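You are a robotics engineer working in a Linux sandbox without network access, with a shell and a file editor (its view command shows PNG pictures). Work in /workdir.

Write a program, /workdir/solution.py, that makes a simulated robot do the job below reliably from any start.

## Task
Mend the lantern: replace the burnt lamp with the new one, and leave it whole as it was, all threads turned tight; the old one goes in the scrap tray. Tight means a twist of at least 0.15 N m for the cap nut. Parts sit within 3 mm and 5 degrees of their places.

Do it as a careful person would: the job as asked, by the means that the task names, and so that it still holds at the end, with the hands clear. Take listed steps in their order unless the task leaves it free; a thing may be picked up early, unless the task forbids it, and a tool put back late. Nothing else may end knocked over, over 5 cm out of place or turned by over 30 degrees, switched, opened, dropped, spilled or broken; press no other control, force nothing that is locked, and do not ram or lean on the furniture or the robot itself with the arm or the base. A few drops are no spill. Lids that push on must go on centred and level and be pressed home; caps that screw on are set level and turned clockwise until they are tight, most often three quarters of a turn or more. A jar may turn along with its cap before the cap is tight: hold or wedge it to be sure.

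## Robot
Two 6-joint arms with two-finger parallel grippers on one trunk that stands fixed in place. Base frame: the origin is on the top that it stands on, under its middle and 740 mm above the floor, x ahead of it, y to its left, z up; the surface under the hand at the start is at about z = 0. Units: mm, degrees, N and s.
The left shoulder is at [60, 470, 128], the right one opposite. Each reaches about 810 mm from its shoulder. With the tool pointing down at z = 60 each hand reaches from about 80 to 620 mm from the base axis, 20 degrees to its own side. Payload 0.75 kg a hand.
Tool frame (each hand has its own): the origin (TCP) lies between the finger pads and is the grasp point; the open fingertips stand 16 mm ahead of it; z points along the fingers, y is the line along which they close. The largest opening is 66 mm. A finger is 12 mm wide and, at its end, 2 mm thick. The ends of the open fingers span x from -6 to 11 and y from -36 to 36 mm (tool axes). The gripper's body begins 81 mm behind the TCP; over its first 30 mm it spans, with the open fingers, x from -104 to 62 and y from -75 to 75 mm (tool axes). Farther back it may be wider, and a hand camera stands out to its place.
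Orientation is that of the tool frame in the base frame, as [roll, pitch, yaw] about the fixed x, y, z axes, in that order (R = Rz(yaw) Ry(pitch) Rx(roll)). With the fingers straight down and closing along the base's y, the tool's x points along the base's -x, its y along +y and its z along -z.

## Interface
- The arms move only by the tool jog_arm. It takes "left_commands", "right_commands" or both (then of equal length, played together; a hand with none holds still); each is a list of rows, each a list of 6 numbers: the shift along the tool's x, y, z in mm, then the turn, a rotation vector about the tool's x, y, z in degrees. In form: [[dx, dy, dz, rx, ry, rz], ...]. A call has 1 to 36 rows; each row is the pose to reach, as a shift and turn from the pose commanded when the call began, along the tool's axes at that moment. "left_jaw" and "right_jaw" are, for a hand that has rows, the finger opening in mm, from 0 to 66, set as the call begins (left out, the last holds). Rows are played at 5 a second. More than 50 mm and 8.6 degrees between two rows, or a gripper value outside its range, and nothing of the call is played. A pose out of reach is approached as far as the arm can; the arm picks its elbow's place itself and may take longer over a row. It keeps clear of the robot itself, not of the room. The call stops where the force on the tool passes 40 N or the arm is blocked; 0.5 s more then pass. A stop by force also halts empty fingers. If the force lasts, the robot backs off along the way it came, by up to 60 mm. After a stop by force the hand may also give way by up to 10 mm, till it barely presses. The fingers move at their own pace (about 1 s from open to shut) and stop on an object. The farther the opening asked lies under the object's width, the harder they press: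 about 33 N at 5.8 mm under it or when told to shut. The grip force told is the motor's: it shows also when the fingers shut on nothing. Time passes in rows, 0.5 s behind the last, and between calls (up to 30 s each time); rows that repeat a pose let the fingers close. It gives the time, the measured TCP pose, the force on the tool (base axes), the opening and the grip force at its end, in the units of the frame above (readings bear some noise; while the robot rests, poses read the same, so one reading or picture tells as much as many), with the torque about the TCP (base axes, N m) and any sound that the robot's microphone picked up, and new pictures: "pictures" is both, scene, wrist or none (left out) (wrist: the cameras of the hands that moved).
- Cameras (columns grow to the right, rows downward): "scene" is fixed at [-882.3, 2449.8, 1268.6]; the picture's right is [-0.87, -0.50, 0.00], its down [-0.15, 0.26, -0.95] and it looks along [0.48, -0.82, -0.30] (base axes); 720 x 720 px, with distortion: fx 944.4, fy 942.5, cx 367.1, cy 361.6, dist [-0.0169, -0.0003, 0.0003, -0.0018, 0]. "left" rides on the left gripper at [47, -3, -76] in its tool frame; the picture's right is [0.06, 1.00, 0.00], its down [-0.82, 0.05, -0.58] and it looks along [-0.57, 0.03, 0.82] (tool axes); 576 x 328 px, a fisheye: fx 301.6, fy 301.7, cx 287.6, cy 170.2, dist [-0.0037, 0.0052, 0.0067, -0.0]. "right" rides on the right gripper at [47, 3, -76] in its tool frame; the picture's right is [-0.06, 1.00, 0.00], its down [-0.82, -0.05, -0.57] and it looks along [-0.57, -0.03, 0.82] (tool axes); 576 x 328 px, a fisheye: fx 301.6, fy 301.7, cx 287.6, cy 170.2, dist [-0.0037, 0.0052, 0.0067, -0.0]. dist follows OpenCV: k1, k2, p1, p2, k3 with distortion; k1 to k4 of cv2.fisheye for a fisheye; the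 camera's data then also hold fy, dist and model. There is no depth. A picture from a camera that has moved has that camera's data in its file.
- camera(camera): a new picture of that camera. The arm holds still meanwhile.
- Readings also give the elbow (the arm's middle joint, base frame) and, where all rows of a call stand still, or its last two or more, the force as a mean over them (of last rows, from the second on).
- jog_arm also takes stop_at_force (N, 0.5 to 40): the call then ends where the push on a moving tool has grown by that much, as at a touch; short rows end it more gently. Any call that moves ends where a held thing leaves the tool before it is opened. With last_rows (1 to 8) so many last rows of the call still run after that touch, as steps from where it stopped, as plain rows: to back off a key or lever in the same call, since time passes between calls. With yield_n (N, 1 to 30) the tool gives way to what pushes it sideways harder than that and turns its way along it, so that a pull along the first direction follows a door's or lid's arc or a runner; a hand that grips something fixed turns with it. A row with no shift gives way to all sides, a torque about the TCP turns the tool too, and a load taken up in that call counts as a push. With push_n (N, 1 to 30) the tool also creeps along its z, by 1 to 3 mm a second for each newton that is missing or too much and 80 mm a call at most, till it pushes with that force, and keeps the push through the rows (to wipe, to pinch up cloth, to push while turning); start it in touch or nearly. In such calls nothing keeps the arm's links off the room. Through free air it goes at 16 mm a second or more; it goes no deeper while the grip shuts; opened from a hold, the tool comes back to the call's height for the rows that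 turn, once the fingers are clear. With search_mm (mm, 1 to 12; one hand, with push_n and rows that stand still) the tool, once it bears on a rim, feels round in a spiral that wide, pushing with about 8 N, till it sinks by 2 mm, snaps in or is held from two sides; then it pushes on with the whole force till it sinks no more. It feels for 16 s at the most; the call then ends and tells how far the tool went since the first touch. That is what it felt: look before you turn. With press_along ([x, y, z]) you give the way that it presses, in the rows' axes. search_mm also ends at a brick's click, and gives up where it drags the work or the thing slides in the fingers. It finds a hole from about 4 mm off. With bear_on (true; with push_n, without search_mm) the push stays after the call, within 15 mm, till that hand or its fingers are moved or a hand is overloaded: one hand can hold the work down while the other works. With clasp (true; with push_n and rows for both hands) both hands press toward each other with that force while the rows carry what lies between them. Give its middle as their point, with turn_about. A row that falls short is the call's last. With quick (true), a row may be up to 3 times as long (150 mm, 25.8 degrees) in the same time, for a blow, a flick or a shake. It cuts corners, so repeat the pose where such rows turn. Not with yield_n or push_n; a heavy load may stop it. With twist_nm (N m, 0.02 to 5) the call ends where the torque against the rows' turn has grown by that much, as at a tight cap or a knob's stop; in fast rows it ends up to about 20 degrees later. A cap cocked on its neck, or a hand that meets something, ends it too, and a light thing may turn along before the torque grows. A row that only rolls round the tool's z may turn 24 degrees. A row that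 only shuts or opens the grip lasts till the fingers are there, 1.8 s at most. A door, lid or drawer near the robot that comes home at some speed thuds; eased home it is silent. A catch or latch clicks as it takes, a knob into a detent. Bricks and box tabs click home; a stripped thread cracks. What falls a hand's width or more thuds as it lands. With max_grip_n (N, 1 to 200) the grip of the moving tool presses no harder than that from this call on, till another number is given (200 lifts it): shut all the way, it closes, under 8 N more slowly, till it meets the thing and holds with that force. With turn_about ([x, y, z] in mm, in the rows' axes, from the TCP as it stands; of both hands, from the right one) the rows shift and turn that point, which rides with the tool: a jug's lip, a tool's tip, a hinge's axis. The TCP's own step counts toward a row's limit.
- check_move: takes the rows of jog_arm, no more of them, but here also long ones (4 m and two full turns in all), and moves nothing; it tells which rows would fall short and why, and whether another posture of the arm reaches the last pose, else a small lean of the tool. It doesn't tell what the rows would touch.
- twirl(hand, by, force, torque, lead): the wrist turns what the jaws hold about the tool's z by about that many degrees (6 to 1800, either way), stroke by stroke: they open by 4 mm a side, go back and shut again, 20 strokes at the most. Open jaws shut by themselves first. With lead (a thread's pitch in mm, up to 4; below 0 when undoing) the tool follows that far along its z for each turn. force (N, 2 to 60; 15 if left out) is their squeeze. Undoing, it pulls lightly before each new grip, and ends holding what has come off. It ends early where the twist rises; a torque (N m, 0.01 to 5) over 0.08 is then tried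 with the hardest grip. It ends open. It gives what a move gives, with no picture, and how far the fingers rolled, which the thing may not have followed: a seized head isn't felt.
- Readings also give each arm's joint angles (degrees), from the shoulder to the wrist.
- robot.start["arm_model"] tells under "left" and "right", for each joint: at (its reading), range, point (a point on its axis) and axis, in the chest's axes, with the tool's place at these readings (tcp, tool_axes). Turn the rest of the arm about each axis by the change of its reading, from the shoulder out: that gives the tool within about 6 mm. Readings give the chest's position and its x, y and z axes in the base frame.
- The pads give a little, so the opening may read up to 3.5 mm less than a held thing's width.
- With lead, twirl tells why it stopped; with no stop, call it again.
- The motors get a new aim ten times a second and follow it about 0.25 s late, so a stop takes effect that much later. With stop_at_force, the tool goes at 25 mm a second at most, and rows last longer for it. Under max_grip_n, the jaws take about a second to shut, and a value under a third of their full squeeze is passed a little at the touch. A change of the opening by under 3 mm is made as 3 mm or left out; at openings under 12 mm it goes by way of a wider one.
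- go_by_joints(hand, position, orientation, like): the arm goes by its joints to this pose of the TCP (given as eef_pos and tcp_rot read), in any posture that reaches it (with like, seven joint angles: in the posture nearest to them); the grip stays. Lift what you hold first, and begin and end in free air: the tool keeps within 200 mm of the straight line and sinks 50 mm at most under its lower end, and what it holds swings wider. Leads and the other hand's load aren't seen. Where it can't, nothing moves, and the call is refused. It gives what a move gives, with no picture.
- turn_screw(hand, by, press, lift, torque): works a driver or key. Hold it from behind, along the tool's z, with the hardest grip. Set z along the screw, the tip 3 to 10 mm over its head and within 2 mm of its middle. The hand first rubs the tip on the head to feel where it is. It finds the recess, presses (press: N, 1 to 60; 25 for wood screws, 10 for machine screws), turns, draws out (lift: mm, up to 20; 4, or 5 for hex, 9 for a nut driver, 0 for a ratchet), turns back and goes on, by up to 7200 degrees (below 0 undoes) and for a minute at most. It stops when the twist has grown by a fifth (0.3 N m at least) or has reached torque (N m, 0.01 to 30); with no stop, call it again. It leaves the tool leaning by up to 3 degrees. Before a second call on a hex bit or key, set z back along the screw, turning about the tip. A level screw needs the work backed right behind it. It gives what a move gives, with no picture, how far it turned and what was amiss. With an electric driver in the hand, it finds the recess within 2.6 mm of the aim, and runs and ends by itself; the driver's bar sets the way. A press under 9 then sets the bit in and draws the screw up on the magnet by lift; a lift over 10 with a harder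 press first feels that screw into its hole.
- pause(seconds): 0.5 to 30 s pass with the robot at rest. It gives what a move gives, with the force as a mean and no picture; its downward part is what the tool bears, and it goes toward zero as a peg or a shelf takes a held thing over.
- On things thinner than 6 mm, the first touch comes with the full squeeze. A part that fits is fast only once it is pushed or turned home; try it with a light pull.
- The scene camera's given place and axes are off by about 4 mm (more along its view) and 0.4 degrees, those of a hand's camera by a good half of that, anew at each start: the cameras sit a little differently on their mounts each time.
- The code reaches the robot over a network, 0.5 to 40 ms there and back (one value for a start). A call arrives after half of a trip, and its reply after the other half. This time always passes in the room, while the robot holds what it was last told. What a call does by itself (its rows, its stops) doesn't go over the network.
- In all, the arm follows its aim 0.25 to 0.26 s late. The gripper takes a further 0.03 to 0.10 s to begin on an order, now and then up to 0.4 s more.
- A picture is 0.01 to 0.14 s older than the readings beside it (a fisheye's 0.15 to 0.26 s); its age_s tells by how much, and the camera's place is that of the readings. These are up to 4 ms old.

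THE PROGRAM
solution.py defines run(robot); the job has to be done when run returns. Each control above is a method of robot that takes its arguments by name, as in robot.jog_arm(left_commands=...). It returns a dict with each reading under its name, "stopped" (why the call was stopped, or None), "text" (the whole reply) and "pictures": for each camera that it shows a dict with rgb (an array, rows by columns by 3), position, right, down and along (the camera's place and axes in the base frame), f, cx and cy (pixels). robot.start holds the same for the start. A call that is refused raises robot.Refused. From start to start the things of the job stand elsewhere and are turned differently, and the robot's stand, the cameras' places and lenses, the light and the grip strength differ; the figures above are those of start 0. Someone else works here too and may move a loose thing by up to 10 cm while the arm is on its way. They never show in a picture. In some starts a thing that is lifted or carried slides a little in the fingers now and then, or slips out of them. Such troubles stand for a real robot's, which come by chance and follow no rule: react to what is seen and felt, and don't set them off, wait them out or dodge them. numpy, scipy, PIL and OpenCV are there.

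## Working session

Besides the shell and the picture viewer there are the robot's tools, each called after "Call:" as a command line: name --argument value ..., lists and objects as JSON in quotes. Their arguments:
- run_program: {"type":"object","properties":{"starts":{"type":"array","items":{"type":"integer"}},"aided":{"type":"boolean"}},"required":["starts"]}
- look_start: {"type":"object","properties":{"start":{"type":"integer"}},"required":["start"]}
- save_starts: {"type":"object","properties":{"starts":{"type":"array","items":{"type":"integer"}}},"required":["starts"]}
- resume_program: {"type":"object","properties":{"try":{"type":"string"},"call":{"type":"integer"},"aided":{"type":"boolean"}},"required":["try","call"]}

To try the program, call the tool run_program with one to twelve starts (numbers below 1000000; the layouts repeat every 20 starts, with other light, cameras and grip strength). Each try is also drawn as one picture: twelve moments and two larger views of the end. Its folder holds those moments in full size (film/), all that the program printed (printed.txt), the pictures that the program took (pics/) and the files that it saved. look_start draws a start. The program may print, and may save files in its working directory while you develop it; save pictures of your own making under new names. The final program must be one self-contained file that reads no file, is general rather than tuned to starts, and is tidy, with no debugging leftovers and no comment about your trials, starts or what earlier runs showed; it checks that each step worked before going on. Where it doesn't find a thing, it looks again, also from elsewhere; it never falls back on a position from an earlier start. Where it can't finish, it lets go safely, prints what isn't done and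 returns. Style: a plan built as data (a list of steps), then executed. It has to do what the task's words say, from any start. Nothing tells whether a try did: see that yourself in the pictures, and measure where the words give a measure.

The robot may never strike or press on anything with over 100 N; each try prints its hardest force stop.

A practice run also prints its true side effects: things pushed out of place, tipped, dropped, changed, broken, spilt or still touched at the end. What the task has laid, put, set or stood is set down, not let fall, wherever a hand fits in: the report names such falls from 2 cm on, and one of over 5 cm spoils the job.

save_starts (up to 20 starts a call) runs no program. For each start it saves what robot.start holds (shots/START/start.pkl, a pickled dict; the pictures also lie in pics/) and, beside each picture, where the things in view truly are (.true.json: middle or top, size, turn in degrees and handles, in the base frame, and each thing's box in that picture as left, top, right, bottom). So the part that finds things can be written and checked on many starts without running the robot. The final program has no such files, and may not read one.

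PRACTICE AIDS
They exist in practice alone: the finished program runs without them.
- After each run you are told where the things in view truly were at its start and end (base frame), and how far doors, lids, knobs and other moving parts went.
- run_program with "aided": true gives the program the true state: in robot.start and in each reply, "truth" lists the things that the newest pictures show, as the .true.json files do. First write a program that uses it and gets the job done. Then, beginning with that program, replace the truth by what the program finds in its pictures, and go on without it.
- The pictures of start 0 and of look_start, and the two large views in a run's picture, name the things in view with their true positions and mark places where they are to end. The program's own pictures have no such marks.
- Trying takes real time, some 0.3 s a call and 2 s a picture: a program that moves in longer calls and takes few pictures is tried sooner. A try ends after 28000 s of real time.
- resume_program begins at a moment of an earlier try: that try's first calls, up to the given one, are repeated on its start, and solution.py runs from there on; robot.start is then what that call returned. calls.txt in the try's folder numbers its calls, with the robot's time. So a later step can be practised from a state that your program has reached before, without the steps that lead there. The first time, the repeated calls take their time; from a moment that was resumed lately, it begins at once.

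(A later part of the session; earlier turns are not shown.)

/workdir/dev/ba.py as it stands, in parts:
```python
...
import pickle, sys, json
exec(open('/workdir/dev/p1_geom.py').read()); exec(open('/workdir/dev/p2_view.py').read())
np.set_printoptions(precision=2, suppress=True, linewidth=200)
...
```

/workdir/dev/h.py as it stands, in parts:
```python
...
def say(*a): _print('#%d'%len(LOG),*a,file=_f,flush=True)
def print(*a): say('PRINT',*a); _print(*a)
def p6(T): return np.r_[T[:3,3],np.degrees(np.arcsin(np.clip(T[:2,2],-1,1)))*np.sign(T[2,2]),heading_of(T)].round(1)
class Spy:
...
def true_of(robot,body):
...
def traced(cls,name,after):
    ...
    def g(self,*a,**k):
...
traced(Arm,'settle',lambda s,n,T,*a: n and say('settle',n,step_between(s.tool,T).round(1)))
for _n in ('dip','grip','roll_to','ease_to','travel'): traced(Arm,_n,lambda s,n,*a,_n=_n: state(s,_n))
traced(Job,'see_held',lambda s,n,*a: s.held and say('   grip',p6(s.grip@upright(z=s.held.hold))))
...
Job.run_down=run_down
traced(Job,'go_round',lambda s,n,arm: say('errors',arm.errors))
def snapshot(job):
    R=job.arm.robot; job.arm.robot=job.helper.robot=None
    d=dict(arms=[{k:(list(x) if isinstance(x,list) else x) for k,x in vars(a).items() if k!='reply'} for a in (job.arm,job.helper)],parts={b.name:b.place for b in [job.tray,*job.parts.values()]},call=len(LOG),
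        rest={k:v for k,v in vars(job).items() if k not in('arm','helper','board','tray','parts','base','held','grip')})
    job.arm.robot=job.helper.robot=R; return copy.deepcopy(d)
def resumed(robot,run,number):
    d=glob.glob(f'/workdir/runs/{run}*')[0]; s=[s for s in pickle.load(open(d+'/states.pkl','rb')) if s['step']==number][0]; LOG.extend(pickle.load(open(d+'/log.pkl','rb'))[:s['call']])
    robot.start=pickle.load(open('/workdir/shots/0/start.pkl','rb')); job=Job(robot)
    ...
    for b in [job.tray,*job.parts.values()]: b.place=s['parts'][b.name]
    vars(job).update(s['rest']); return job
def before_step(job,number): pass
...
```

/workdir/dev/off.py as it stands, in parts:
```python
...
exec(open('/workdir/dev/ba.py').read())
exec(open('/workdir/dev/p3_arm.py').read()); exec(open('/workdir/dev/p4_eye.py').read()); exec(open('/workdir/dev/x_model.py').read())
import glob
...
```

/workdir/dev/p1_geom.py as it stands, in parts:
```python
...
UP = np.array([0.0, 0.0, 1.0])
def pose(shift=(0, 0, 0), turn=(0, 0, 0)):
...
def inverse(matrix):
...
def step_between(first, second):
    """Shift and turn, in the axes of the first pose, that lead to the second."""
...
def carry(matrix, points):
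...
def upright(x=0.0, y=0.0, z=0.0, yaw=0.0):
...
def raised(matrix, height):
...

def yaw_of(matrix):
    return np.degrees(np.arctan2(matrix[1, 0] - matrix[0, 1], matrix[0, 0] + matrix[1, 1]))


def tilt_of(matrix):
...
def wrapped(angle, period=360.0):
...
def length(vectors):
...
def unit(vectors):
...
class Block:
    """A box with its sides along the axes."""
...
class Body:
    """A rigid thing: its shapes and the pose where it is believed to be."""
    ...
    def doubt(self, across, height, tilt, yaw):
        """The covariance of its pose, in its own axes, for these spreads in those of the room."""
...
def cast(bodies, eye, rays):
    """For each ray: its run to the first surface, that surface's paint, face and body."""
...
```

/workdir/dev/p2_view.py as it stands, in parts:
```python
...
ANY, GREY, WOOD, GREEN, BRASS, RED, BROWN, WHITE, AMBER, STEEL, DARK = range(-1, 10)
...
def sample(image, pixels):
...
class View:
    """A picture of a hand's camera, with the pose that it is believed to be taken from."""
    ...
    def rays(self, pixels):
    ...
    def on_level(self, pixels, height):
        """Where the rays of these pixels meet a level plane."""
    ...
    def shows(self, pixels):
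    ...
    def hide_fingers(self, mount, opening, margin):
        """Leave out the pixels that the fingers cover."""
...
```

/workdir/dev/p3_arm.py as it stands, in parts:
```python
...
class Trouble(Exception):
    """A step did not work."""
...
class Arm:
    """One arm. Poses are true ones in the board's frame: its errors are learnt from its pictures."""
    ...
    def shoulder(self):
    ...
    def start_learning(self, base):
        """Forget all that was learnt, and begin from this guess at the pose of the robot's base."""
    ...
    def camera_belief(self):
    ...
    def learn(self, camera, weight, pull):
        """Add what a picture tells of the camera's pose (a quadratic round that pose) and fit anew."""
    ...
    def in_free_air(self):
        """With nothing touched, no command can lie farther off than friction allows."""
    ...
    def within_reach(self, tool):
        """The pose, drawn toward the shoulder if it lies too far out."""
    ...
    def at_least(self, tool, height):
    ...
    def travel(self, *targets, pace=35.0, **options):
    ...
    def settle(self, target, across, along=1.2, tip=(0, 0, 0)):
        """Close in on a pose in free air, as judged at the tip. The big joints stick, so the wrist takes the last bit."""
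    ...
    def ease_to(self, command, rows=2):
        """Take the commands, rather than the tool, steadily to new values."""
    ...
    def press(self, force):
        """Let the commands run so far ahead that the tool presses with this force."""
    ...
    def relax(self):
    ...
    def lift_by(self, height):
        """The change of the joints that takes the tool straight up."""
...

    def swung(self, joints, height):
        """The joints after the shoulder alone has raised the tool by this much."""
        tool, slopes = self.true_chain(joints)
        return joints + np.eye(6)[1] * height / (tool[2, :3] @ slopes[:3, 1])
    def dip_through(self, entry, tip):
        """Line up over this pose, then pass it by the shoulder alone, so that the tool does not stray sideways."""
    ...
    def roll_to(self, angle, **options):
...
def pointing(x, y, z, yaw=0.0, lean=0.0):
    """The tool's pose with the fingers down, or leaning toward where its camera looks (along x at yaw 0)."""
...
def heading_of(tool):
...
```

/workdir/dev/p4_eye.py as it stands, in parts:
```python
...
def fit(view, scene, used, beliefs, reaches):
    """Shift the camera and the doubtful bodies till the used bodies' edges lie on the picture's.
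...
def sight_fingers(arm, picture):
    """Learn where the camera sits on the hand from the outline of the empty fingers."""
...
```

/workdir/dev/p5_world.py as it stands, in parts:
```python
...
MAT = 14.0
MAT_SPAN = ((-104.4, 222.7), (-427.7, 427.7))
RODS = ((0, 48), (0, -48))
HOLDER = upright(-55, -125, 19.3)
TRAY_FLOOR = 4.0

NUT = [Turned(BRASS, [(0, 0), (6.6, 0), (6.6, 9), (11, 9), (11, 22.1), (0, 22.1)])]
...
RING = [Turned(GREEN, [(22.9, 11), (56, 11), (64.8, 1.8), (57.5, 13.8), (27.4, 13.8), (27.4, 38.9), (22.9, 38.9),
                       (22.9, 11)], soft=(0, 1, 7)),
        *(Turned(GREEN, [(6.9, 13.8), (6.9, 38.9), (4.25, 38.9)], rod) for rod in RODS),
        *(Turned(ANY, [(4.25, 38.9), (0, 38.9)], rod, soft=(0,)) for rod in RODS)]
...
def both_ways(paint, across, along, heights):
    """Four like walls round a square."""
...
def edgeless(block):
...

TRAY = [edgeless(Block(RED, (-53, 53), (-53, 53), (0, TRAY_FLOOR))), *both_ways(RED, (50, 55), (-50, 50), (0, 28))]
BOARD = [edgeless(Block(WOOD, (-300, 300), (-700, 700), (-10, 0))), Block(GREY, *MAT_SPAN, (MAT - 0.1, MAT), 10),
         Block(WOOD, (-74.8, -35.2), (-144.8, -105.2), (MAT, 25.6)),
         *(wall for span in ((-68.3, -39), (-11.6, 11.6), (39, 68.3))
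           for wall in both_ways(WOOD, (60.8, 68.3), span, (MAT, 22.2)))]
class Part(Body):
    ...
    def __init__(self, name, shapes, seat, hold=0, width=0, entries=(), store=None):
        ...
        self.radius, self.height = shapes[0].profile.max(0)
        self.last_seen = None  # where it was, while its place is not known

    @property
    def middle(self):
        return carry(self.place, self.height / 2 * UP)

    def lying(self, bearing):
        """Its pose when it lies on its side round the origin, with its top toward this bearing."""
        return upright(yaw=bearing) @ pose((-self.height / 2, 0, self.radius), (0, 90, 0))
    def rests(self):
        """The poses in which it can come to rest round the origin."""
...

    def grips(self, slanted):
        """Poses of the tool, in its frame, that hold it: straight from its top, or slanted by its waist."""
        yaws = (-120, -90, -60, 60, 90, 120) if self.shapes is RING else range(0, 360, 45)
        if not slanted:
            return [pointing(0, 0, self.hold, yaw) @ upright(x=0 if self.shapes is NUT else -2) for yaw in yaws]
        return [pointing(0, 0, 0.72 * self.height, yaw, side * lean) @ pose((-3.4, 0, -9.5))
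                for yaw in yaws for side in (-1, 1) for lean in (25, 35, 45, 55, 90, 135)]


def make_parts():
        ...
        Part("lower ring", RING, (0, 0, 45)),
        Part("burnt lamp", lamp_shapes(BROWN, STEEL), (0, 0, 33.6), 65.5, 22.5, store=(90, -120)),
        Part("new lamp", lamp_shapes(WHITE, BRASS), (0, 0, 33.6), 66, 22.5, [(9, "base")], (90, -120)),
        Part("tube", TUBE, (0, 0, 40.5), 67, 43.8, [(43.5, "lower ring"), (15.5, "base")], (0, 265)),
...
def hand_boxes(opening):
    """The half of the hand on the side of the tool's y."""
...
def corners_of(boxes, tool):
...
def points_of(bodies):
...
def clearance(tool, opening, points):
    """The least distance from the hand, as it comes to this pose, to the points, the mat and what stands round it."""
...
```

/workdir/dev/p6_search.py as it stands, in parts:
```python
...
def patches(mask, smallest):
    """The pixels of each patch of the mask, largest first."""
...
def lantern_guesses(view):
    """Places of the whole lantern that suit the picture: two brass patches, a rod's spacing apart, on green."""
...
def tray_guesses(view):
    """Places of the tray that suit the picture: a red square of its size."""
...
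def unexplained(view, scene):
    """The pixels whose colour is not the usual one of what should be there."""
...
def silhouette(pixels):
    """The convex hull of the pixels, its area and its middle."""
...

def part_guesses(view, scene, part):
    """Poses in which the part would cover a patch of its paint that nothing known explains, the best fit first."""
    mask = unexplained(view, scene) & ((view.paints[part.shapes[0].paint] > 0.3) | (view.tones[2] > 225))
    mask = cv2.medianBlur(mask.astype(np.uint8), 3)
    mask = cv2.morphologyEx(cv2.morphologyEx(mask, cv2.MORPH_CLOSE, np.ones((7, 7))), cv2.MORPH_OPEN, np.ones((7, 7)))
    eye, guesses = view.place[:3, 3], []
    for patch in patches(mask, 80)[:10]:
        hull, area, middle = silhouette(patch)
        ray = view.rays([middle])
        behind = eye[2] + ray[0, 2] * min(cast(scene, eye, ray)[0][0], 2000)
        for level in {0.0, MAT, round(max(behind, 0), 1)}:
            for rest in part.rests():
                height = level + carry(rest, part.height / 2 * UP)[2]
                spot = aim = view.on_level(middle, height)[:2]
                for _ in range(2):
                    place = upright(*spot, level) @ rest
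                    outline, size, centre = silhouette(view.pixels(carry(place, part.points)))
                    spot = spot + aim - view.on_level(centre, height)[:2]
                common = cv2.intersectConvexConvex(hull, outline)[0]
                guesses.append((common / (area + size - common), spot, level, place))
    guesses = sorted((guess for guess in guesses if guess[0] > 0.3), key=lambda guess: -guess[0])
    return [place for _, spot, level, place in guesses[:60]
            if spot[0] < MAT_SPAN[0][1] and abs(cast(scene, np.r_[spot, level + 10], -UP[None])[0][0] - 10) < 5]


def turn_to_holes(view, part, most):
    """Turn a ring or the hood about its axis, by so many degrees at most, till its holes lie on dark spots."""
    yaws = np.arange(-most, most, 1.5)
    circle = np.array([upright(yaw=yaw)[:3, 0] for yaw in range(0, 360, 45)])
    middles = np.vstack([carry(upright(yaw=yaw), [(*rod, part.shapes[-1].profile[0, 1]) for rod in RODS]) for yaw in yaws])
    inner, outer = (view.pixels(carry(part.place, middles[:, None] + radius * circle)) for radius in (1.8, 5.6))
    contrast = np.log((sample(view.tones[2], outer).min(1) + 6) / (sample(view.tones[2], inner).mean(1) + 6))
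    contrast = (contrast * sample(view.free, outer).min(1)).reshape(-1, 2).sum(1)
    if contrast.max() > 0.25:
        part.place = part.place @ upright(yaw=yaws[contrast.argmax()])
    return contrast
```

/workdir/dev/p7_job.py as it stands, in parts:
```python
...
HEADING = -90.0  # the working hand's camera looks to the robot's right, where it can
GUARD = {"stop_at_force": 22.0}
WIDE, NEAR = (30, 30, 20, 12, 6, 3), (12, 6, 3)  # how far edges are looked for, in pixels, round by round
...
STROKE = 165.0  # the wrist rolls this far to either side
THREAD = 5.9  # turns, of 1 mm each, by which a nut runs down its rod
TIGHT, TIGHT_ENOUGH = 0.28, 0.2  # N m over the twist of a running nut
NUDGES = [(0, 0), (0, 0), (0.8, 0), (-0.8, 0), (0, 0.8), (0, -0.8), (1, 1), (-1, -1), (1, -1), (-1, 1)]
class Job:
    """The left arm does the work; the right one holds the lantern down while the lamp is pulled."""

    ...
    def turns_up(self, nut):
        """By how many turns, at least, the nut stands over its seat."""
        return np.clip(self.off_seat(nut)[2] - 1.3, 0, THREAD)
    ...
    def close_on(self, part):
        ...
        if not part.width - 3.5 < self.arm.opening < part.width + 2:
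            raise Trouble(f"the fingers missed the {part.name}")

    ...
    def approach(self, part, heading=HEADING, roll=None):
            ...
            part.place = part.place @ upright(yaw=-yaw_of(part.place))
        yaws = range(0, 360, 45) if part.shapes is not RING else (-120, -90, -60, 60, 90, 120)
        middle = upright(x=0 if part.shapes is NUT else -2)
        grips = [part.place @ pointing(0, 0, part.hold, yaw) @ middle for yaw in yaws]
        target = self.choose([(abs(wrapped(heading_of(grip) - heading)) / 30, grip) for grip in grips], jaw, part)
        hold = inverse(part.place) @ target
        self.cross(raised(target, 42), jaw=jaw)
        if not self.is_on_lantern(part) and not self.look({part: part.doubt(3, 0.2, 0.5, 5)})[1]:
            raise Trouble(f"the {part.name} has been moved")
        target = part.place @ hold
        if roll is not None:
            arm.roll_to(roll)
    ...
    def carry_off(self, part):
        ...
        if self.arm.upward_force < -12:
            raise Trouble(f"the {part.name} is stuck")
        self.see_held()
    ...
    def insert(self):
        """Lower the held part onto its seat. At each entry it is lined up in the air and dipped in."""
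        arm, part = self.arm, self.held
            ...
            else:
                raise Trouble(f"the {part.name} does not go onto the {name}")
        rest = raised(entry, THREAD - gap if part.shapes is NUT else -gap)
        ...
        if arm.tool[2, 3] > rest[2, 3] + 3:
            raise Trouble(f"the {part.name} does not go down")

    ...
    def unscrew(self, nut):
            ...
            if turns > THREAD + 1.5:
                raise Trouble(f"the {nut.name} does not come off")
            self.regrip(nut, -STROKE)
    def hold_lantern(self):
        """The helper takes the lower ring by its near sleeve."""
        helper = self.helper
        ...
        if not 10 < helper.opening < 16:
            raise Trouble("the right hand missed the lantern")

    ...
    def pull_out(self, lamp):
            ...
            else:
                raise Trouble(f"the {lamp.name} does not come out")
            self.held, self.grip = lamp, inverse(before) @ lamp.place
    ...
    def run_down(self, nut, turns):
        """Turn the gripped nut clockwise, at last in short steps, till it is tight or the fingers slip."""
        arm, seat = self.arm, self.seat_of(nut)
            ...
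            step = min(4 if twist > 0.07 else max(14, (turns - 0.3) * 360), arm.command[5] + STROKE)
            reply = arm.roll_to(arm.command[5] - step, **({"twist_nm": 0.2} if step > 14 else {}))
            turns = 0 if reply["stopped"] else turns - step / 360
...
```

```bash
cd /workdir && python3 - <<'E'
import re
def sub(f,old,new):
    s=open(f).read(); assert s.count(old)==1,(f,old,s.count(old)); open(f,'w').write(s.replace(old,new))
sub('dev/p1_geom.py','''def yaw_of(matrix):''','''def backed(tool, distance):
    return tool @ upright(z=-distance)


def yaw_of(matrix):''')
sub('dev/p3_arm.py','''    @property
    def upward_force(self):''','''    @property
    def is_gripping(self):
        return self.reply[self.side + "_finger_force"] > 4

    @property
    def upward_force(self):''')
sub('dev/p3_arm.py','''    def swung(self, joints, height):''','''    def tug(self):
        """Pull lightly on what is gripped; tells whether it comes along."""
        height = self.tool[2, 3]
        self.ease_to(self.command + self.lift_by(10))
        return self.tool[2, 3] > height + 3.5 and self.upward_force > -7.5

    def swung(self, joints, height):''')
sub('dev/p5_world.py','''        self.last_seen = None  # where it was, while its place is not known
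''','''        self.last_seen = None  # where it was, while its place is not known
        self.is_fast = False
''')
sub('dev/p5_world.py','''        yaws = (-120, -90, -60, 60, 90, 120) if self.shapes is RING else range(0, 360, 45)
        if not slanted:
            return [pointing(0, 0, self.hold, yaw) @ upright(x=0 if self.shapes is NUT else -2) for yaw in yaws]
        return [pointing(0, 0, 0.72 * self.height, yaw, side * lean) @ pose((-3.4, 0, -9.5))
                for yaw in yaws for side in (-1, 1) for lean in (25, 35, 45, 55, 90, 135)]
''','''        yaws = range(0, 360, 45)
        if not self.is_round:  # so that the fingers pass the sleeves, and a hole stays in sight
            yaws = (-120, -90, -60, 60, 90, 120) if self.shapes is RING else (-130, -50, 0, 50, 130, 180)
        return [pointing(0, 0, self.hold, yaw) @ upright(x=0 if self.shapes is NUT else -2) for yaw in yaws]

    def side_grips(self, slant):
        """Those that hold it by its waist, at this angle to its axis."""
        return [pointing(0, 0, 0.72 * self.height, yaw, side * slant) @ pose(-PADS)
                for yaw in range(0, 360, 45) for side in (-1, 1) if self.is_round]
''')
sub('dev/p5_world.py','''    def grips(self, slanted):
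        """Poses of the tool, in its frame, that hold it: straight from its top, or slanted by its waist."""''','''    def top_grips(self):
        """Poses of the tool, in its frame, that hold it straight by its top."""''')
sub('dev/p5_world.py','''TRAY_FLOOR = 4.0
''','''TRAY_FLOOR, TRAY_RIM = 4.0, 28.0
PADS = np.array([3.4, 0, 9.5])  # their middle, in the tool's frame
''')
sub('dev/p5_world.py','''TRAY = [edgeless(Block(RED, (-53, 53), (-53, 53), (0, TRAY_FLOOR))), *both_ways(RED, (50, 55), (-50, 50), (0, 28))]''','''TRAY = [edgeless(Block(RED, (-53, 53), (-53, 53), (0, TRAY_FLOOR))),
        *both_ways(RED, (50, 55), (-50, 50), (0, TRAY_RIM))]''')
sub('dev/p5_world.py','''store=(90, -120)),''','''store=(150, 60)),''')
sub('dev/p5_world.py','''[(9, "base")], (90, -120)),''','''[(9, "base")], (150, 60)),''')
s=open('dev/p6_search.py').read()
s=s[:s.index('def part_guesses')]+'''def part_guesses(view, scene, part):
    """For each patch of the part's paint that nothing known explains: poses in which the part would cover it."""
    mask = unexplained(view, scene) & ((view.paints[part.shapes[0].paint] > 0.3) | (view.tones[2] > 225))
    mask = cv2.medianBlur(mask.astype(np.uint8), 3)
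    mask = cv2.morphologyEx(cv2.morphologyEx(mask, cv2.MORPH_CLOSE, np.ones((7, 7))), cv2.MORPH_OPEN, np.ones((7, 7)))
    eye, groups = view.place[:3, 3], []
    for patch in patches(mask, 80)[:10]:
        hull, area, middle = silhouette(patch)
        ray, guesses = view.rays([middle]), []
        behind = eye[2] + ray[0, 2] * min(cast(scene, eye, ray)[0][0], 2000)
        for level in {0.0, MAT, round(max(behind, 0), 1)}:
            for rest in part.rests():
                height = level + carry(rest, part.height / 2 * UP)[2]
                spot = aim = view.on_level(middle, height)[:2]
                for _ in range(2):
                    place = upright(*spot, level) @ rest
                    outline, size, centre = silhouette(view.pixels(carry(place, part.points)))
                    spot = spot + aim - view.on_level(centre, height)[:2]
                common = cv2.intersectConvexConvex(hull, outline)[0]
                overlap = common / (area + size - common)
                if overlap > 0.3 and is_borne(spot, level, scene):
                    guesses.append((overlap + 0.15 * (tilt_of(place) < 5), place))
        if guesses:
            groups.append(sorted(guesses, key=lambda guess: -guess[0])[:6])
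    return [[place for _, place in group] for group in sorted(groups, key=lambda group: -group[0][0])]


def is_borne(spot, level, scene):
    return spot[0] < MAT_SPAN[0][1] and abs(cast(scene, np.r_[spot, level + 10], -UP[None])[0][0] - 10) < 5


def turn_to_holes(view, part):
    """Turn a ring or the hood about its axis till its holes lie on dark spots."""
    turns = [upright(yaw=yaw) for yaw in np.arange(-90, 90, 1.5)]
    circle = np.array([upright(yaw=yaw)[:3, 0] for yaw in range(0, 360, 45)])
    holes = np.vstack([carry(turn, [(*rod, part.shapes[-1].profile[0, 1]) for rod in RODS]) for turn in turns])
    inner, outer = (view.pixels(carry(part.place, holes[:, None] + radius * circle)) for radius in (1.8, 5.6))
    contrast = np.log((sample(view.tones[2], outer).min(1) + 6) / (sample(view.tones[2], inner).mean(1) + 6))
    contrast = (contrast.clip(0) * sample(view.free, outer).min(1)).reshape(-1, 2).sum(1)
    if contrast.max() > 0.8:
        part.place = part.place @ turns[contrast.argmax()]


def filled_share(view, tray):
    """The share of the tray's opening that shows another colour than its own."""
    pixels = view.pixels(carry(tray.place, [(x, y, TRAY_RIM) for x in range(-45, 46, 3) for y in range(-45, 46, 3)]))
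    shown = view.shows(pixels)
    return (shown & (sample(view.paints[RED], pixels[None])[0] < 0.5)).sum() / max(shown.sum(), 1)
'''
open('dev/p6_search.py','w').write(s)
E
cat > dev/p7_bench.py <<'E'


# ---------------------------------------------------------------- moving and looking over the bench

HEADING = -90.0  # the working hand's camera looks to the robot's right, where it can
WIDE, NEAR, CLOSE = (30, 30, 20, 12, 6, 3), (12, 6, 3), (8, 5, 3)  # pixels within which edges are sought, by round
SEEN = 0.35  # the share of a thing's outline that has to be found
LOOKOUTS = {"left": [(230, 80, 290, 0, 12), (230, 10, 290, -20, 20), (230, 190, 290, 0, 12), (150, 80, 290, 0, 12),
                     (320, 100, 290, -20, 20), (200, 130, 290, -40, 10)],
            "right": [(-30, -100, 260, 70, 22), (-90, -70, 260, 40, 22), (0, -170, 260, 90, 22),
                      (30, -130, 260, 100, 22)],
            "tray": [(-40, -150, 230, -90, 25), (-60, -80, 230, -130, 15), (20, -130, 230, -60, 25),
                     (-80, 0, 230, 180), (0, 200, 260, 0), (0, 150, 260, 90)]}
ROUNDS = {"left": [(-70, 0, 260, 0), (-100, -90, 185, 0), (-40, -60, 205, 70), (-90, 60, 175, 0), (-60, 115, 150, -60),
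                   (80, 90, 200, -130), (0, 90, 230, -90)],
          "right": [(-20, -160, 225, 90, 5), (30, -135, 165, 110, 10), (-90, -80, 170, 50, 15), (0, -135, 140, 90, 30)]}
RESTS = {"left": (-20, 230, 260, HEADING), "right": (-40, -500, 260, 30)}
SEARCH_SPOTS = [(x, y) for x in (-80, 120) for y in range(-200, 401, 150)]
SLIDES = [pose(), pose(turn=(0, 8, 0)), pose(turn=(0, -8, 0)), pose((0, 0, 4))]  # of a part between the pads


class Bench:
    """What is known of the things, and the moving and looking that keep it up to date."""

    def __init__(self, robot):
        self.arm, self.helper = Arm(robot, "left"), Arm(robot, "right")
        self.board, self.tray = Body("board", BOARD, np.eye(4)), Body("tray", TRAY)
        self.parts = make_parts()
        self.parts["new lamp"].place = HOLDER
        self.parts["burnt lamp"].is_fast = True
        self.base = self.parts["base"]
        self.held, self.grip = None, None  # the part that is carried, and its pose in the tool's frame
        self.is_helping = False

    # -- what is known

    def scene(self):
        if self.held:
            self.held.place = self.arm.tool @ self.grip
        return [body for body in (self.board, self.tray, *self.parts.values()) if body.place is not None]

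    def obstacles(self, *but):
        return points_of(body for body in self.scene() if body not in (self.held, *but))

    def seat_of(self, part):
        return upright(*self.base.place[:2, 3], yaw=yaw_of(self.base.place)) @ part.seat

    def off_seat(self, part):
        return part.place[:3, 3] - self.seat_of(part)[:3, 3]

    def is_on_lantern(self, part):
        return (part is not self.held and part.place is not None and length(self.off_seat(part)[:2]) < 12
                and tilt_of(part.place) < 30)

    def is_seated(self, part):
        if not self.is_on_lantern(part):
            return False
        turned = 0 if part.is_round else wrapped(yaw_of(part.place) - yaw_of(self.base.place), 180)
        return np.abs(self.off_seat(part)).max() < 2.7 and tilt_of(part.place) < 3 and abs(turned) < 4

    def forget(self, part):
        if part.place is not None:
            part.last_seen, part.place = part.middle[:2], None

    # -- moving

    def overhang(self, tool):
        """How far the hand or its load hangs below the TCP."""
        points = corners_of(hand_boxes(self.arm.opening), tool)
        if self.held:
            points = np.vstack([points, carry(tool @ self.grip, self.held.points)])
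        return tool[2, 3] - points[:, 2].min()

    def way_to(self, target):
        """Up, across over everything, and down."""
        top, start = self.obstacles()[:, 2].max() + 18, self.arm.tool
        if length(target[:2, 3] - start[:2, 3]) < 8 and length(step_between(start, target)[3:]) < 10:
            return [target]
        return [*(self.arm.at_least(tool, top + self.overhang(tool)) for tool in (start, target)), target]

    def cross(self, target, **options):
        self.arm.travel(*self.way_to(target), **options)

    def rest(self, side):
        arm = self.arm if side == "left" else self.helper
        arm.travel(arm.at_least(arm.tool, 220), pointing(*RESTS[side]))

    def rated(self, tools, drawback=0.0, heading=HEADING):
        """Pair each pose with its drawback: for being off the heading, and for leaning other than outward."""
        options = []
        for tool in tools:
            outward, lean = unit(tool[:2, 3] - self.arm.shoulder[:2]), tool[:2, 2]
            if abs(tool[2, 1]) < 0.4 and tool[2, 2] < -0.3:
                askew = abs(wrapped(heading_of(tool) - heading)) / 30 + 5 * length(lean - outward * length(lean))
                options.append((drawback + askew, tool))
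        return options

    def choose(self, options, opening, *but):
        """Of rated poses of the tool, the best one that is in reach and leaves room round the hand."""
        points, best, merit = self.obstacles(*but), None, -np.inf
        for drawback, tool in sorted(options, key=lambda option: option[0]):
            if 12 - drawback <= merit:
                break
            room = min(clearance(tool, opening, points), 12)
            if room > 0.5 and room - drawback > merit and self.arm.reaches(*self.way_to(tool), backed(tool, 42)):
                best, merit = tool, room - drawback
        if best is None:
            raise Trouble("the hand has no room there")
        return best

    # -- looking

    @staticmethod
    def view_of(arm, picture):
        view = View(picture, arm.camera_belief()[0])
        view.hide_fingers(arm.mount, arm.opening, 3)
        return view

    def match(self, arm, view, doubts, sure=(), reaches=NEAR):
        """Fit the doubted bodies to the view. Gives each body's score, and what the view tells of the camera."""
        beliefs = {view: arm.camera_belief(), **{body: (body.place, doubt) for body, doubt in doubts.items()}}
        view.place = beliefs[view][0]
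        scores, *lesson = fit(view, self.scene(), [*sure, *doubts], beliefs, reaches)
        return scores, lesson

    def measure(self, view, part, spreads, reaches=NEAR):
        """Fit one part to the view, however it is turned about its axis; gives its score."""
        if not part.is_round:
            self.match(self.arm, view, {part: part.doubt(*spreads)}, reaches=reaches)
            turn_to_holes(view, part)
            if part is self.held:
                self.grip = self.grip_in(view)
        return self.match(self.arm, view, {part: part.doubt(*spreads)}, reaches=reaches)[0][part]

    def look(self, doubts):
        """Take a picture and measure the doubted bodies in it. Gives the view and the bodies that it shows."""
        view = self.view_of(self.arm, self.arm.picture())
        before = {body: body.place for body in doubts}
        scores, lesson = self.match(self.arm, view, doubts, [self.board])
        if scores[self.board] > 0.4:
            self.arm.learn(view.place, *lesson)
        seen = [body for body in doubts if scores[body] > SEEN]
        for body in set(doubts) - set(seen):
            body.place = before[body]
        return view, seen

    def grip_in(self, view):
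        return self.arm.mount @ inverse(view.place) @ self.held.place

    def has_load(self):
        return self.arm.opening > self.held.width - 5

    def see_held(self):
        """Measure how the part sits in the fingers."""
        view, part, before = self.view_of(self.arm, self.arm.picture()), self.held, self.grip
        if not self.has_load():
            raise Trouble(f"the {part.name} has slipped out")
        best, grip = SEEN, before
        for slide in SLIDES:
            self.grip = pose(PADS) @ slide @ pose(-PADS) @ before
            self.scene()
            score = self.measure(view, part, (1.5, 1.5, 2.5, 3), CLOSE)
            if score > best:
                best, grip = score + 0.05, self.grip_in(view)
            if score > 0.7:
                break
        self.grip = grip

    def inspect(self, part):
        """Look down on the part's seat and measure all that is on the lantern; tells whether the part is there."""
        x, y = part.seat[:2, 3]
        self.cross(pointing(x, y + 20, max(165, self.obstacles()[:, 2].max() + 30), HEADING), jaw=66)
        doubts = {other: other.doubt(1, 0.2, 0.2, 1) for other in self.parts.values() if self.is_on_lantern(other)}
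        if part in doubts:
            doubts[part] = part.doubt(2, 3, 2, 2)
        seen = part in self.look(doubts)[1]
        if seen and part.is_fast and length(self.off_seat(part)) < 4 and tilt_of(part.place) < 4:
            part.place = self.seat_of(part)
        return seen

    def go_to_see(self, part, heading=HEADING):
        """Take a picture of the part from above, from a side where little hides it."""
        others, options = [body for body in self.scene() if body is not part], []
        points = carry(part.place, part.points[::7])
        for yaw in range(-180, 180, 45):
            for lean in (0, 30):
                tool = pointing(*part.middle[:2], 25, yaw, lean) @ pose((5 + part.radius / 2, 0, -140))
                tool = self.arm.at_least(self.arm.within_reach(tool), points[:, 2].max() + 70)
                camera = tool @ self.arm.mount
                eye, (x, y, z) = camera[:3, 3], carry(inverse(camera), points).T
                shown = (cast(others, eye, unit(points - eye))[0] > length(points - eye) - 15) & (np.hypot(x, 1.7 * y) < z)
                options += self.rated([tool], 20 * (1 - shown.mean()) + lean / 15, heading)
        self.cross(self.choose(options, 66), jaw=66)
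        return self.look({})[0]

    # -- finding

    def find_lantern(self, side):
        """Search for the lantern with one hand's camera, then learn that arm's errors on a round of it."""
        arm = self.arm if side == "left" else self.helper
        base = np.eye(4) if side == "left" else self.arm.base
        for lookout in LOOKOUTS[side]:
            arm.start_learning(base)
            arm.travel(arm.at_least(arm.tool, 250), pointing(*lookout), jaw=66)
            picture = arm.picture()
            for guess in lantern_guesses(self.view_of(arm, picture)):
                arm.start_learning(inverse(guess) @ base)
                if self.take_bearings(arm, picture, WIDE):
                    return self.go_round(arm)
        arm.start_learning(base)
        raise Trouble("the lantern is not to be seen")

    def go_round(self, arm):
        for stop in ROUNDS[arm.side]:
            target = pointing(*stop)
            arm.travel(*(arm.at_least(tool, 205) for tool in (arm.tool, target)), target)
            if not self.take_bearings(arm, arm.picture(), WIDE[1:]) and len(arm.sightings) < 2:
                break
        if len(arm.sightings) < len(ROUNDS[arm.side]):
            raise Trouble("the pictures of the lantern do not agree")
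        self.rest(arm.side)

    def take_bearings(self, arm, picture, reaches):
        """Learn the arm's errors from a picture of things whose places are known."""
        if len(arm.mount_sightings) < 3:
            sight_fingers(arm, picture)
        view = self.view_of(arm, picture)
        known = [self.board, *filter(self.is_on_lantern, self.parts.values())]
        scores, lesson = self.match(arm, view, {}, known, reaches)
        good = scores.pop(self.board) > 0.4 and max(scores.values()) > 0.5
        if good:
            arm.learn(view.place, *lesson)
        return good

    def find_tray(self):
        """Gives the view that shows it."""
        for lookout in LOOKOUTS["tray"]:
            self.tray.place = None
            if not self.arm.reaches(*self.way_to(pointing(*lookout))):
                continue
            self.cross(pointing(*lookout))
            view, _ = self.look({})
            for self.tray.place in tray_guesses(view):
                scores, _ = self.match(self.arm, view, {self.tray: self.tray.doubt(15, 4, 4, 10)}, reaches=WIDE)
                if scores[self.tray] > 0.45:
                    return view
        self.tray.place = None
        raise Trouble("the scrap tray is not to be seen")

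    def find(self, part):
        """Make sure of where the part is: look where it should be, else search for it."""
        if self.is_on_lantern(part):
            if self.inspect(part):
                return
        elif part.place is not None and self.measure(self.go_to_see(part), part, (4, 0.3, 0.5, 6)) > SEEN + 0.1:
            return
        self.forget(part)
        for guesses in self.search(part):
            if self.examine(part, guesses):
                return
        raise Trouble(f"the {part.name} is not to be seen")

    def search(self, part):
        """Go from lookout to lookout, and yield the poses that a lost part may have at each likely spot."""
        seats = [raised(self.seat_of(part), gap) for gap in (0, THREAD, *(gap for gap, _ in part.entries))]
        yield from (places for places in (seats, [HOLDER]) if length(places[0][:2, 3] - part.last_seen) < 40)
        lookouts = [(length(part.last_seen - spot) + 110 * rank, pointing(*spot, 25, heading) @ pose((90, 0, -205)))
                    for spot in (part.last_seen, *SEARCH_SPOTS) for rank, heading in enumerate((HEADING, 0, 90))]
        tried = []
        for _, lookout in sorted(lookouts, key=lambda option: option[0]):
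            lookout = self.arm.within_reach(lookout)
            if clearance(lookout, 66, self.obstacles()) < 10 or not self.arm.reaches(*self.way_to(lookout)):
                continue
            self.cross(lookout, jaw=66)
            for guesses in part_guesses(self.look({})[0], self.scene(), part):
                middle = carry(guesses[0], part.height / 2 * UP)
                if all(length(middle - other) > 20 for other in tried):
                    tried.append(middle)
                    yield guesses

    def examine(self, part, guesses):
        """Fit each guess to pictures from two sides; tells whether they bear one out."""
        merits, heading = np.array([0.1 * (tilt_of(guess) < 5) for guess in guesses]), HEADING
        for count, (across, reaches) in enumerate(((8, WIDE[2:]), (2.5, NEAR)), 1):
            part.place = guesses[merits.argmax()]
            view = self.go_to_see(part, heading)
            heading = heading_of(self.arm.tool) + 90
            for index, part.place in enumerate(guesses):
                score, place = self.measure(view, part, (across, 0.5, 1, 10), reaches), part.place
                if 0.1 < score < 0.6:
                    leaning = self.measure(view, part, (across, 5, 8, 10), reaches) - 0.15
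                    score, place = (leaning, part.place) if leaning > score else (score, place)
                merits[index], guesses[index] = merits[index] + score, place
            if merits.max() < count * (SEEN + 0.1):
                part.place = None
                return False
        part.place = guesses[merits.argmax()]
        return True
E
cat > dev/p8_hands.py <<'E'


# ---------------------------------------------------------------- handling the parts

GUARD = {"stop_at_force": 22.0}
STORE_SPOTS = [(x, y) for x in range(-55, 146, 50) for y in range(60, 381, 40)]
NUDGES = [(0, 0), (0, 0), (0.8, 0), (-0.8, 0), (0, 0.8), (0, -0.8), (1, 1), (-1, -1), (1, -1), (-1, 1)]
REGRIPS = 5
STROKE = 165.0  # the wrist rolls this far to either side
TIGHT, TIGHT_ENOUGH = 0.28, 0.18  # N m over the twist of a running nut


class Hands(Bench):
    """The left arm does the work; the right one holds the lantern down while the lamp is pulled."""

    def approach(self, part, heading=HEADING, roll=None):
        """Bring the open fingers round the part, after a last look from close by."""
        arm, jaw = self.arm, min(66, part.width + 11)
        if part.is_round and tilt_of(part.place) < 30:
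            part.place = part.place @ upright(yaw=-yaw_of(part.place))
        options = self.rated([part.place @ grip for grip in part.top_grips()], 0, heading)
        for slant in (35, 45, 55, 90, 135):
            options += self.rated([part.place @ grip for grip in part.side_grips(slant)], 20 + abs(slant - 45) / 4)
        target = self.choose(options, jaw, part)
        hold = inverse(part.place) @ target
        self.cross(backed(target, 42), jaw=jaw)
        if not self.is_on_lantern(part) and not self.look({part: part.doubt(3, 0.2, 0.5, 5)})[1]:
            raise Trouble(f"the {part.name} has been moved")
        target = part.place @ hold
        if roll is not None:
            arm.roll_to(roll)
            target = pointing(*target[:3, 3], heading_of(arm.tool))
        arm.travel(backed(target, 22), pace=12)
        arm.settle(backed(target, 22), across=1.5, along=3)
        arm.travel(target, pace=5, **GUARD)
        arm.settle(target, across=0.7)

    def close_on(self, part):
        self.arm.grip(0)
        if not part.width - 3.5 < self.arm.opening < part.width + 2:
            raise Trouble(f"the fingers missed the {part.name}")

    def let_go(self):
        self.arm.relax()
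        self.scene()
        self.held = None
        if self.arm.is_gripping:
            self.arm.grip(min(66, self.arm.opening + 11))
        self.arm.in_free_air()

    def leave(self):
        self.let_go()
        self.arm.travel(self.arm.within_reach(raised(self.arm.tool, 30)), pace=10)

    def carry_off(self, part):
        """Draw the gripped part straight up till it is free; if it is stuck, let it down again."""
        arm, before = self.arm, self.arm.tool
        self.held, self.grip = part, inverse(before) @ part.place
        arm.travel(raised(before, 10 + max(gap for gap, _ in part.entries)), pace=5)
        if arm.upward_force < -12 and length(part.middle[:2]) < 60:
            arm.travel(before, pace=3)
            self.let_go()
            part.is_fast = "lamp" in part.name
            raise Trouble(f"the {part.name} is stuck")
        self.see_held()

    def pick(self, part):
        self.approach(part)
        self.close_on(part)
        self.carry_off(part)

    def fetch(self, part):
        """Get the part into the hand, straight by its top; one that has fallen over is stood up first."""
        for _ in range(REGRIPS):
            self.find(part)
            self.pick(part)
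            if tilt_of(self.grip) > 165:
                return
            self.store()
        raise Trouble(f"the {part.name} does not stand up")

    def placings(self, place, step, drawback=0.0):
        """Rated poses of the tool that put the held part at this place, turned about its axis by such steps."""
        return self.rated([place @ upright(yaw=yaw) @ inverse(self.grip) for yaw in range(0, 360, step)], drawback)

    def set_down(self, tool):
        """Carry the part to where this pose of the tool sets it down, and leave it there."""
        place = tool @ self.grip
        self.cross(raised(tool, 25))
        self.see_held()
        tool = place @ inverse(self.grip)
        self.arm.travel(raised(tool, 8), raised(tool, -3), pace=4)
        self.leave()

    def store(self):
        """Set the held part on a free spot of the mat: upright, or else lying with its top toward the arm."""
        part, points, options = self.held, self.obstacles()[:, :2], []
        spots = sorted([part.store, *STORE_SPOTS], key=lambda spot: length(np.subtract(spot, part.store)))
        free = [spot for spot in spots if length(points - spot).min() > max(part.radius, part.height / 2) + 10]
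        for rank, spot in enumerate(free[:12]):
            options += self.placings(upright(*spot, MAT), 15, 3 * np.sqrt(rank))
            if tilt_of(self.grip) < 115:
                x, y = self.arm.shoulder[:2] - spot
                options += self.placings(upright(*spot, MAT) @ part.lying(np.degrees(np.arctan2(y, x))), 15, 30 + rank)
        tool = self.choose(options, min(66, self.arm.opening + 11))
        place = tool @ self.grip
        self.set_down(tool)
        part.place = upright(*(part.place - place)[:2, 3]) @ place

    def over_tray(self):
        """The pose of the tool that lays the held lamp on the floor of the tray."""
        lamp, options = self.held, []
        for lean in (-60, -50, -40, 0, 20, 40, 50, 60, 70):
            for yaw in range(-180, 180, 15):
                place = pointing(0, 0, 0, yaw, lean) @ self.grip
                underside = np.r_[carry(place, 0.58 * lamp.height * UP)[:2], carry(place, lamp.points)[:, 2].min()]
                place = pose(carry(self.tray.place, TRAY_FLOOR * UP) - underside) @ place
                steepness = max(0, abs(tilt_of(place) - 90) - 45)
                options += self.rated([place @ inverse(self.grip)], abs(abs(lean) - 52) / 10 + steepness / 3)
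        return self.choose(options, 33)

    def insert(self):
        """Lower the held part onto its seat. At each entry it is lined up in the air and dipped in."""
        arm, part = self.arm, self.held
        goal = self.choose(self.placings(self.seat_of(part), 15 if part.is_round else 180), arm.opening + 5) @ self.grip
        self.cross(raised(goal @ inverse(self.grip), part.entries[0][0] + 14))
        for gap, name in part.entries:
            aside = np.clip(self.off_seat(self.parts[name])[:2], -1, 1)
            for nudge in NUDGES:
                self.see_held()
                entry = upright(*(aside + nudge), gap) @ goal @ inverse(self.grip)
                if arm.dip_through(entry, self.grip[:3, 3]):
                    break
                arm.travel(raised(entry, 6), pace=5)
            else:
                raise Trouble(f"the {part.name} does not go onto the {name}")
        rest = raised(entry, THREAD - gap if part.shapes is NUT else -gap)
        arm.travel(raised(rest, -2), pace=4, **GUARD)
        if arm.tool[2, 3] > rest[2, 3] + 5.5:
            raise Trouble(f"the {part.name} does not go down")

    # -- the nuts

    def turns_up(self, nut):
        """By how many turns, at least, the nut stands over its seat."""
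        return np.clip(self.off_seat(nut)[2] - 1.3, 0, THREAD)

    def is_on_rod(self, part):
        return part.shapes is NUT and self.is_on_lantern(part) and length(self.off_seat(part)[:2]) < 5

    def regrip(self, nut, roll):
        arm = self.arm
        self.let_go()
        arm.roll_to(roll)
        arm.settle(pointing(*carry(nut.place, nut.hold * UP), heading_of(arm.tool)), across=0.8)
        self.close_on(nut)

    def unscrew(self, nut):
        arm, seat = self.arm, self.seat_of(nut)
        turns = self.turns_up(nut)
        nut.place = upright(*carry(nut.place, 18 * UP)[:2], seat[2, 3] + turns)
        self.approach(nut, roll=-STROKE)
        self.close_on(nut)
        while True:
            arm.roll_to(STROKE)
            turns += 2 * STROKE / 360
            nut.place[2, 3] = seat[2, 3] + min(turns, THREAD)
            before = arm.tool
            if turns > THREAD + 0.25 and arm.tug():
                nut.place = arm.tool @ inverse(before) @ nut.place
                return self.carry_off(nut)
            if turns > THREAD + 2.5:
                raise Trouble(f"the {nut.name} does not come off")
            self.regrip(nut, -STROKE)

    def run_down(self, nut, turns):
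        """Turn the gripped nut clockwise, at last in short steps, till it is tight or the fingers slip."""
        arm, seat = self.arm, self.seat_of(nut)
        running, twist, anchor = [0.05], 0.0, None
        arm.press(-4 * UP)
        while twist < TIGHT and turns > -2.5:
            nut.place = raised(seat, max(turns, 0))
            if arm.command[5] < 1 - STROKE:
                self.regrip(nut, STROKE)
                arm.press(-4 * UP)
                anchor = None
            step = min(4 if twist > 0.07 else max(14, (turns - 0.3) * 360), arm.command[5] + STROKE)
            reply = arm.roll_to(arm.command[5] - step, **({"twist_nm": 0.2} if step > 14 else {}))
            turns = 0 if reply["stopped"] else turns - step / 360
            felt = arm.twist - np.median(running)
            if felt < 0.07 and twist < 0.12:
                running.append(arm.twist)
                twist, anchor = felt, None
                continue
            twist = max(twist, felt)
            anchor = arm.tool[:2, 3] if anchor is None else anchor
            if length(arm.tool[:2, 3] - anchor) > 1.5:
                break
        return twist

    # -- the lamps

    def hold_lantern(self):
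        """The helper takes the lower ring by its near sleeve."""
        helper = self.helper
        self.rest("left")
        self.is_helping = True
        helper.travel(pointing(0, -200, 200, 90, 30), pointing(0, -130, 135, 90, 30), jaw=66)
        self.take_bearings(helper, helper.picture(), NEAR)
        target = self.base.place @ pointing(0, -54, 81, 90, 50)
        helper.travel(backed(target, 55), backed(target, 30), jaw=30)
        self.take_bearings(helper, helper.picture(), NEAR)
        helper.travel(target, pace=8)
        helper.settle(target, across=1.2, along=2)
        helper.grip(0)
        if not 10 < helper.opening < 16:
            raise Trouble("the right hand missed the lantern")

    def release_lantern(self):
        helper = self.helper
        helper.relax()
        helper.grip(30)
        helper.in_free_air()
        if length(helper.tool[:2, 3]) < 100:
            helper.travel(backed(helper.tool, 50), pace=15)
        helper.travel(pointing(0, -200, 200, 90, 30))
        self.rest("right")
        self.is_helping = False

    def pull_out(self, lamp):
        arm = self.arm
        self.hold_lantern()
        self.approach(lamp, heading=45)
        self.close_on(lamp)
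        self.helper.press((0, 13, -20))
        before, step, arm.heard = arm.tool, arm.lift_by(20) / 20, ""
        for _ in range(10):
            arm.ease_to(arm.command + 2.5 * step)
            if "pop" in arm.heard or (arm.tool[2, 3] > before[2, 3] + 8 and arm.upward_force > -7.5):
                break
        else:
            raise Trouble(f"the {lamp.name} does not come out")
        self.held, self.grip, lamp.is_fast = lamp, inverse(before) @ lamp.place, False
        arm.in_free_air()
        arm.travel(raised(before, 25), pace=6)
        self.release_lantern()
        self.see_held()

    def push_home(self, lamp):
        arm = self.arm
        for force in range(6, 37, 5):
            arm.press(-force * UP)
            if "snap" in arm.heard:
                break
        else:
            arm.relax()
            if arm.tug():
                raise Trouble(f"the {lamp.name} does not snap in")
        lamp.is_fast = True
E
cat > dev/p9_job.py <<'E'


# ---------------------------------------------------------------- the job


class Job(Hands):
    """The steps of the plan. Each begins by looking, so it can be tried again, and ends by checking."""

    def make_room(self):
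        self.helper.travel(pointing(250, -420, 280))

    def take_off(self, name):
        part = self.parts[name]
        for _ in range(REGRIPS):
            self.find(part)
            if tilt_of(part.place) < 5 and part.place[2, 3] < MAT + 3:
                return
            if self.is_on_rod(part):
                self.unscrew(part)
            else:
                self.pick(part)
            self.store()
        raise Trouble(f"the {name} does not stand on the mat")

    def is_scrapped(self, lamp):
        return filled_share(self.find_tray(), self.tray) > 0.03 and not lamp.is_fast

    def scrap(self, name):
        lamp = self.parts[name]
        if self.is_scrapped(lamp):
            return
        self.find(lamp)
        if lamp.is_fast:
            self.pull_out(lamp)
        else:
            self.pick(lamp)
        self.cross(raised(self.over_tray(), 25))
        if not self.look({self.tray: self.tray.doubt(2, 0.5, 0.5, 1)})[1]:
            self.find_tray()
        self.set_down(self.over_tray())
        self.forget(lamp)
        if not self.is_scrapped(lamp):
            raise Trouble(f"the {name} is not to be seen in the tray")

    def push_in(self, name):
        lamp = self.parts[name]
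        if not lamp.is_fast:
            self.inspect(lamp)
            self.fetch(lamp)
            self.arm.heard = ""
            self.insert()
            self.push_home(lamp)
            self.leave()
        lamp.place = self.seat_of(lamp)
        if not self.inspect(lamp) or not self.is_seated(lamp):
            raise Trouble(f"the {name} does not sit right")

    def put_on(self, name):
        part = self.parts[name]
        if self.inspect(part) and self.is_seated(part):
            return
        self.fetch(part)
        self.insert()
        self.arm.press(-6 * UP)
        self.leave()
        if not self.inspect(part) or not self.is_seated(part):
            raise Trouble(f"the {name} does not sit right")

    def screw_on(self, name):
        nut = self.parts[name]
        if self.inspect(nut) and self.is_on_rod(nut):
            turns = self.turns_up(nut)
            self.approach(nut, roll=STROKE)
            self.close_on(nut)
        else:
            self.fetch(nut)
            self.insert()
            self.held, turns = None, THREAD
        twist = self.run_down(nut, turns)
        self.leave()
        if not self.inspect(nut) or twist < TIGHT_ENOUGH:
            raise Trouble(f"the {name} is not tight")
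        if self.turns_up(nut) > 2:
            self.take_off(name)
            raise Trouble(f"the {name} jammed before it was down")

    def recover(self):
        """After a step that went wrong: put down what is still held, and get the hands clear."""
        if not self.arm.sightings:
            return
        self.arm.relax()
        if self.is_helping:
            self.release_lantern()
        part = self.held
        if part and self.has_load():
            self.scene()
            self.carry_off(part)
            self.store()
        else:
            self.leave()
            if part:
                self.forget(part)

    def stand_back(self):
        self.recover()
        if self.arm.sightings:
            self.rest("left")


PLAN = [
    ("make room for the left hand", Job.make_room),
    ("find the lantern", Job.find_lantern, "left"),
    ("show it to the right hand", Job.find_lantern, "right"),
    ("find the scrap tray", Job.find_tray),
    ("take the left nut off", Job.take_off, "left nut"),
    ("take the right nut off", Job.take_off, "right nut"),
    ("take the hood off", Job.take_off, "hood"),
    ("take the upper ring off", Job.take_off, "upper ring"),
    ("take the tube out", Job.take_off, "tube"),
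    ("lay the burnt lamp in the scrap tray", Job.scrap, "burnt lamp"),
    ("push the new lamp in", Job.push_in, "new lamp"),
    ("put the tube back", Job.put_on, "tube"),
    ("put the upper ring back", Job.put_on, "upper ring"),
    ("put the hood back", Job.put_on, "hood"),
    ("screw the left nut tight", Job.screw_on, "left nut"),
    ("screw the right nut tight", Job.screw_on, "right nut"),
    ("see that the burnt lamp is still in the tray", Job.scrap, "burnt lamp"),
    ("take the hand clear", Job.rest, "left"),
]
ATTEMPTS = 5


def carry_out(job, robot, text, action, *arguments):
    """Try one step of the plan till it has worked; tells whether it has."""
    for attempt in range(ATTEMPTS):
        try:
            if attempt:
                job.recover()
            action(job, *arguments)
            return True
        except (Trouble, robot.Refused, np.linalg.LinAlgError, cv2.error) as trouble:
            print(f"{text}: {trouble}")
    return False


def run(robot):
    job = Job(robot)
    for number, step in enumerate(PLAN):
        if not carry_out(job, robot, *step):
            carry_out(job, robot, "let go safely", Job.stand_back)
            print("Not done:", "; ".join(text for text, *_ in PLAN[number:]))
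            return
    print("The lantern is mended.")
E
rm dev/p7_job.py
python3 - <<'E'
def sub(f,old,new):
    s=open(f).read(); assert s.count(old)==1,(f,old,s.count(old)); open(f,'w').write(s.replace(old,new))
sub('/workdir/dev/p5_world.py','''65.5, 22.5, store=(150, 60)),''','''65.5, 22.5, [(9, "base")], (150, 60)),''')
sub('/workdir/dev/p5_world.py','''PADS = ''','''THREAD = 5.9  # turns, of 1 mm each, by which a nut runs down its rod
PADS = ''')
sub('/workdir/dev/h.py',"('dip','grip'","('dip_through','grip'")
sub('/workdir/dev/h.py',"parts={b.name:b.place for b in [job.tray,*job.parts.values()]},","parts={b.name:b.place for b in [job.tray,*job.parts.values()]},more={b.name:(b.last_seen,b.is_fast) for b in job.parts.values()},")
sub('/workdir/dev/h.py',"    vars(job).update(s['rest']); return job","""    for n,v in s.get('more',{'burnt lamp':(None,number<=9),'new lamp':(None,number>10)}).items(): job.parts[n].last_seen,job.parts[n].is_fast=v
    vars(job).update(s['rest']); return job""")
sub('/workdir/dev/h.py',"traced(Job,'go_round'","""_fs=filled_share
def filled_share(*a):
    r=_fs(*a); say('FILLED %.3f'%r); return r
_pg=part_guesses
def part_guesses(*a):
    r=_pg(*a); say('GUESSES',*[p6(g[0]) for g in r]); return r
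traced(Job,'examine',lambda s,n,part,g: say('EXAMINED',part.name,None if part.place is None else p6(part.place),true_of(s.arm.robot,part)))
traced(Job,'go_round'""")
E
sh dev/mk.sh; grep -h "grip l" runs/025_start2/dbg.txt | awk '{print $(NF-3),$(NF-2)}' | sort -n | awk 'NR%6==0' | tr '\n' ';'
```

```text
1802 solution.py
19.4 32.6;20.4 32.9;20.6 32.8;20.6 33.2;20.9 33.3;30.2 0.0;30.2 0.1;30.5 0.1;31.4 0.1;31.7 0.1;32.4 0.1;53.8 0.0;
```

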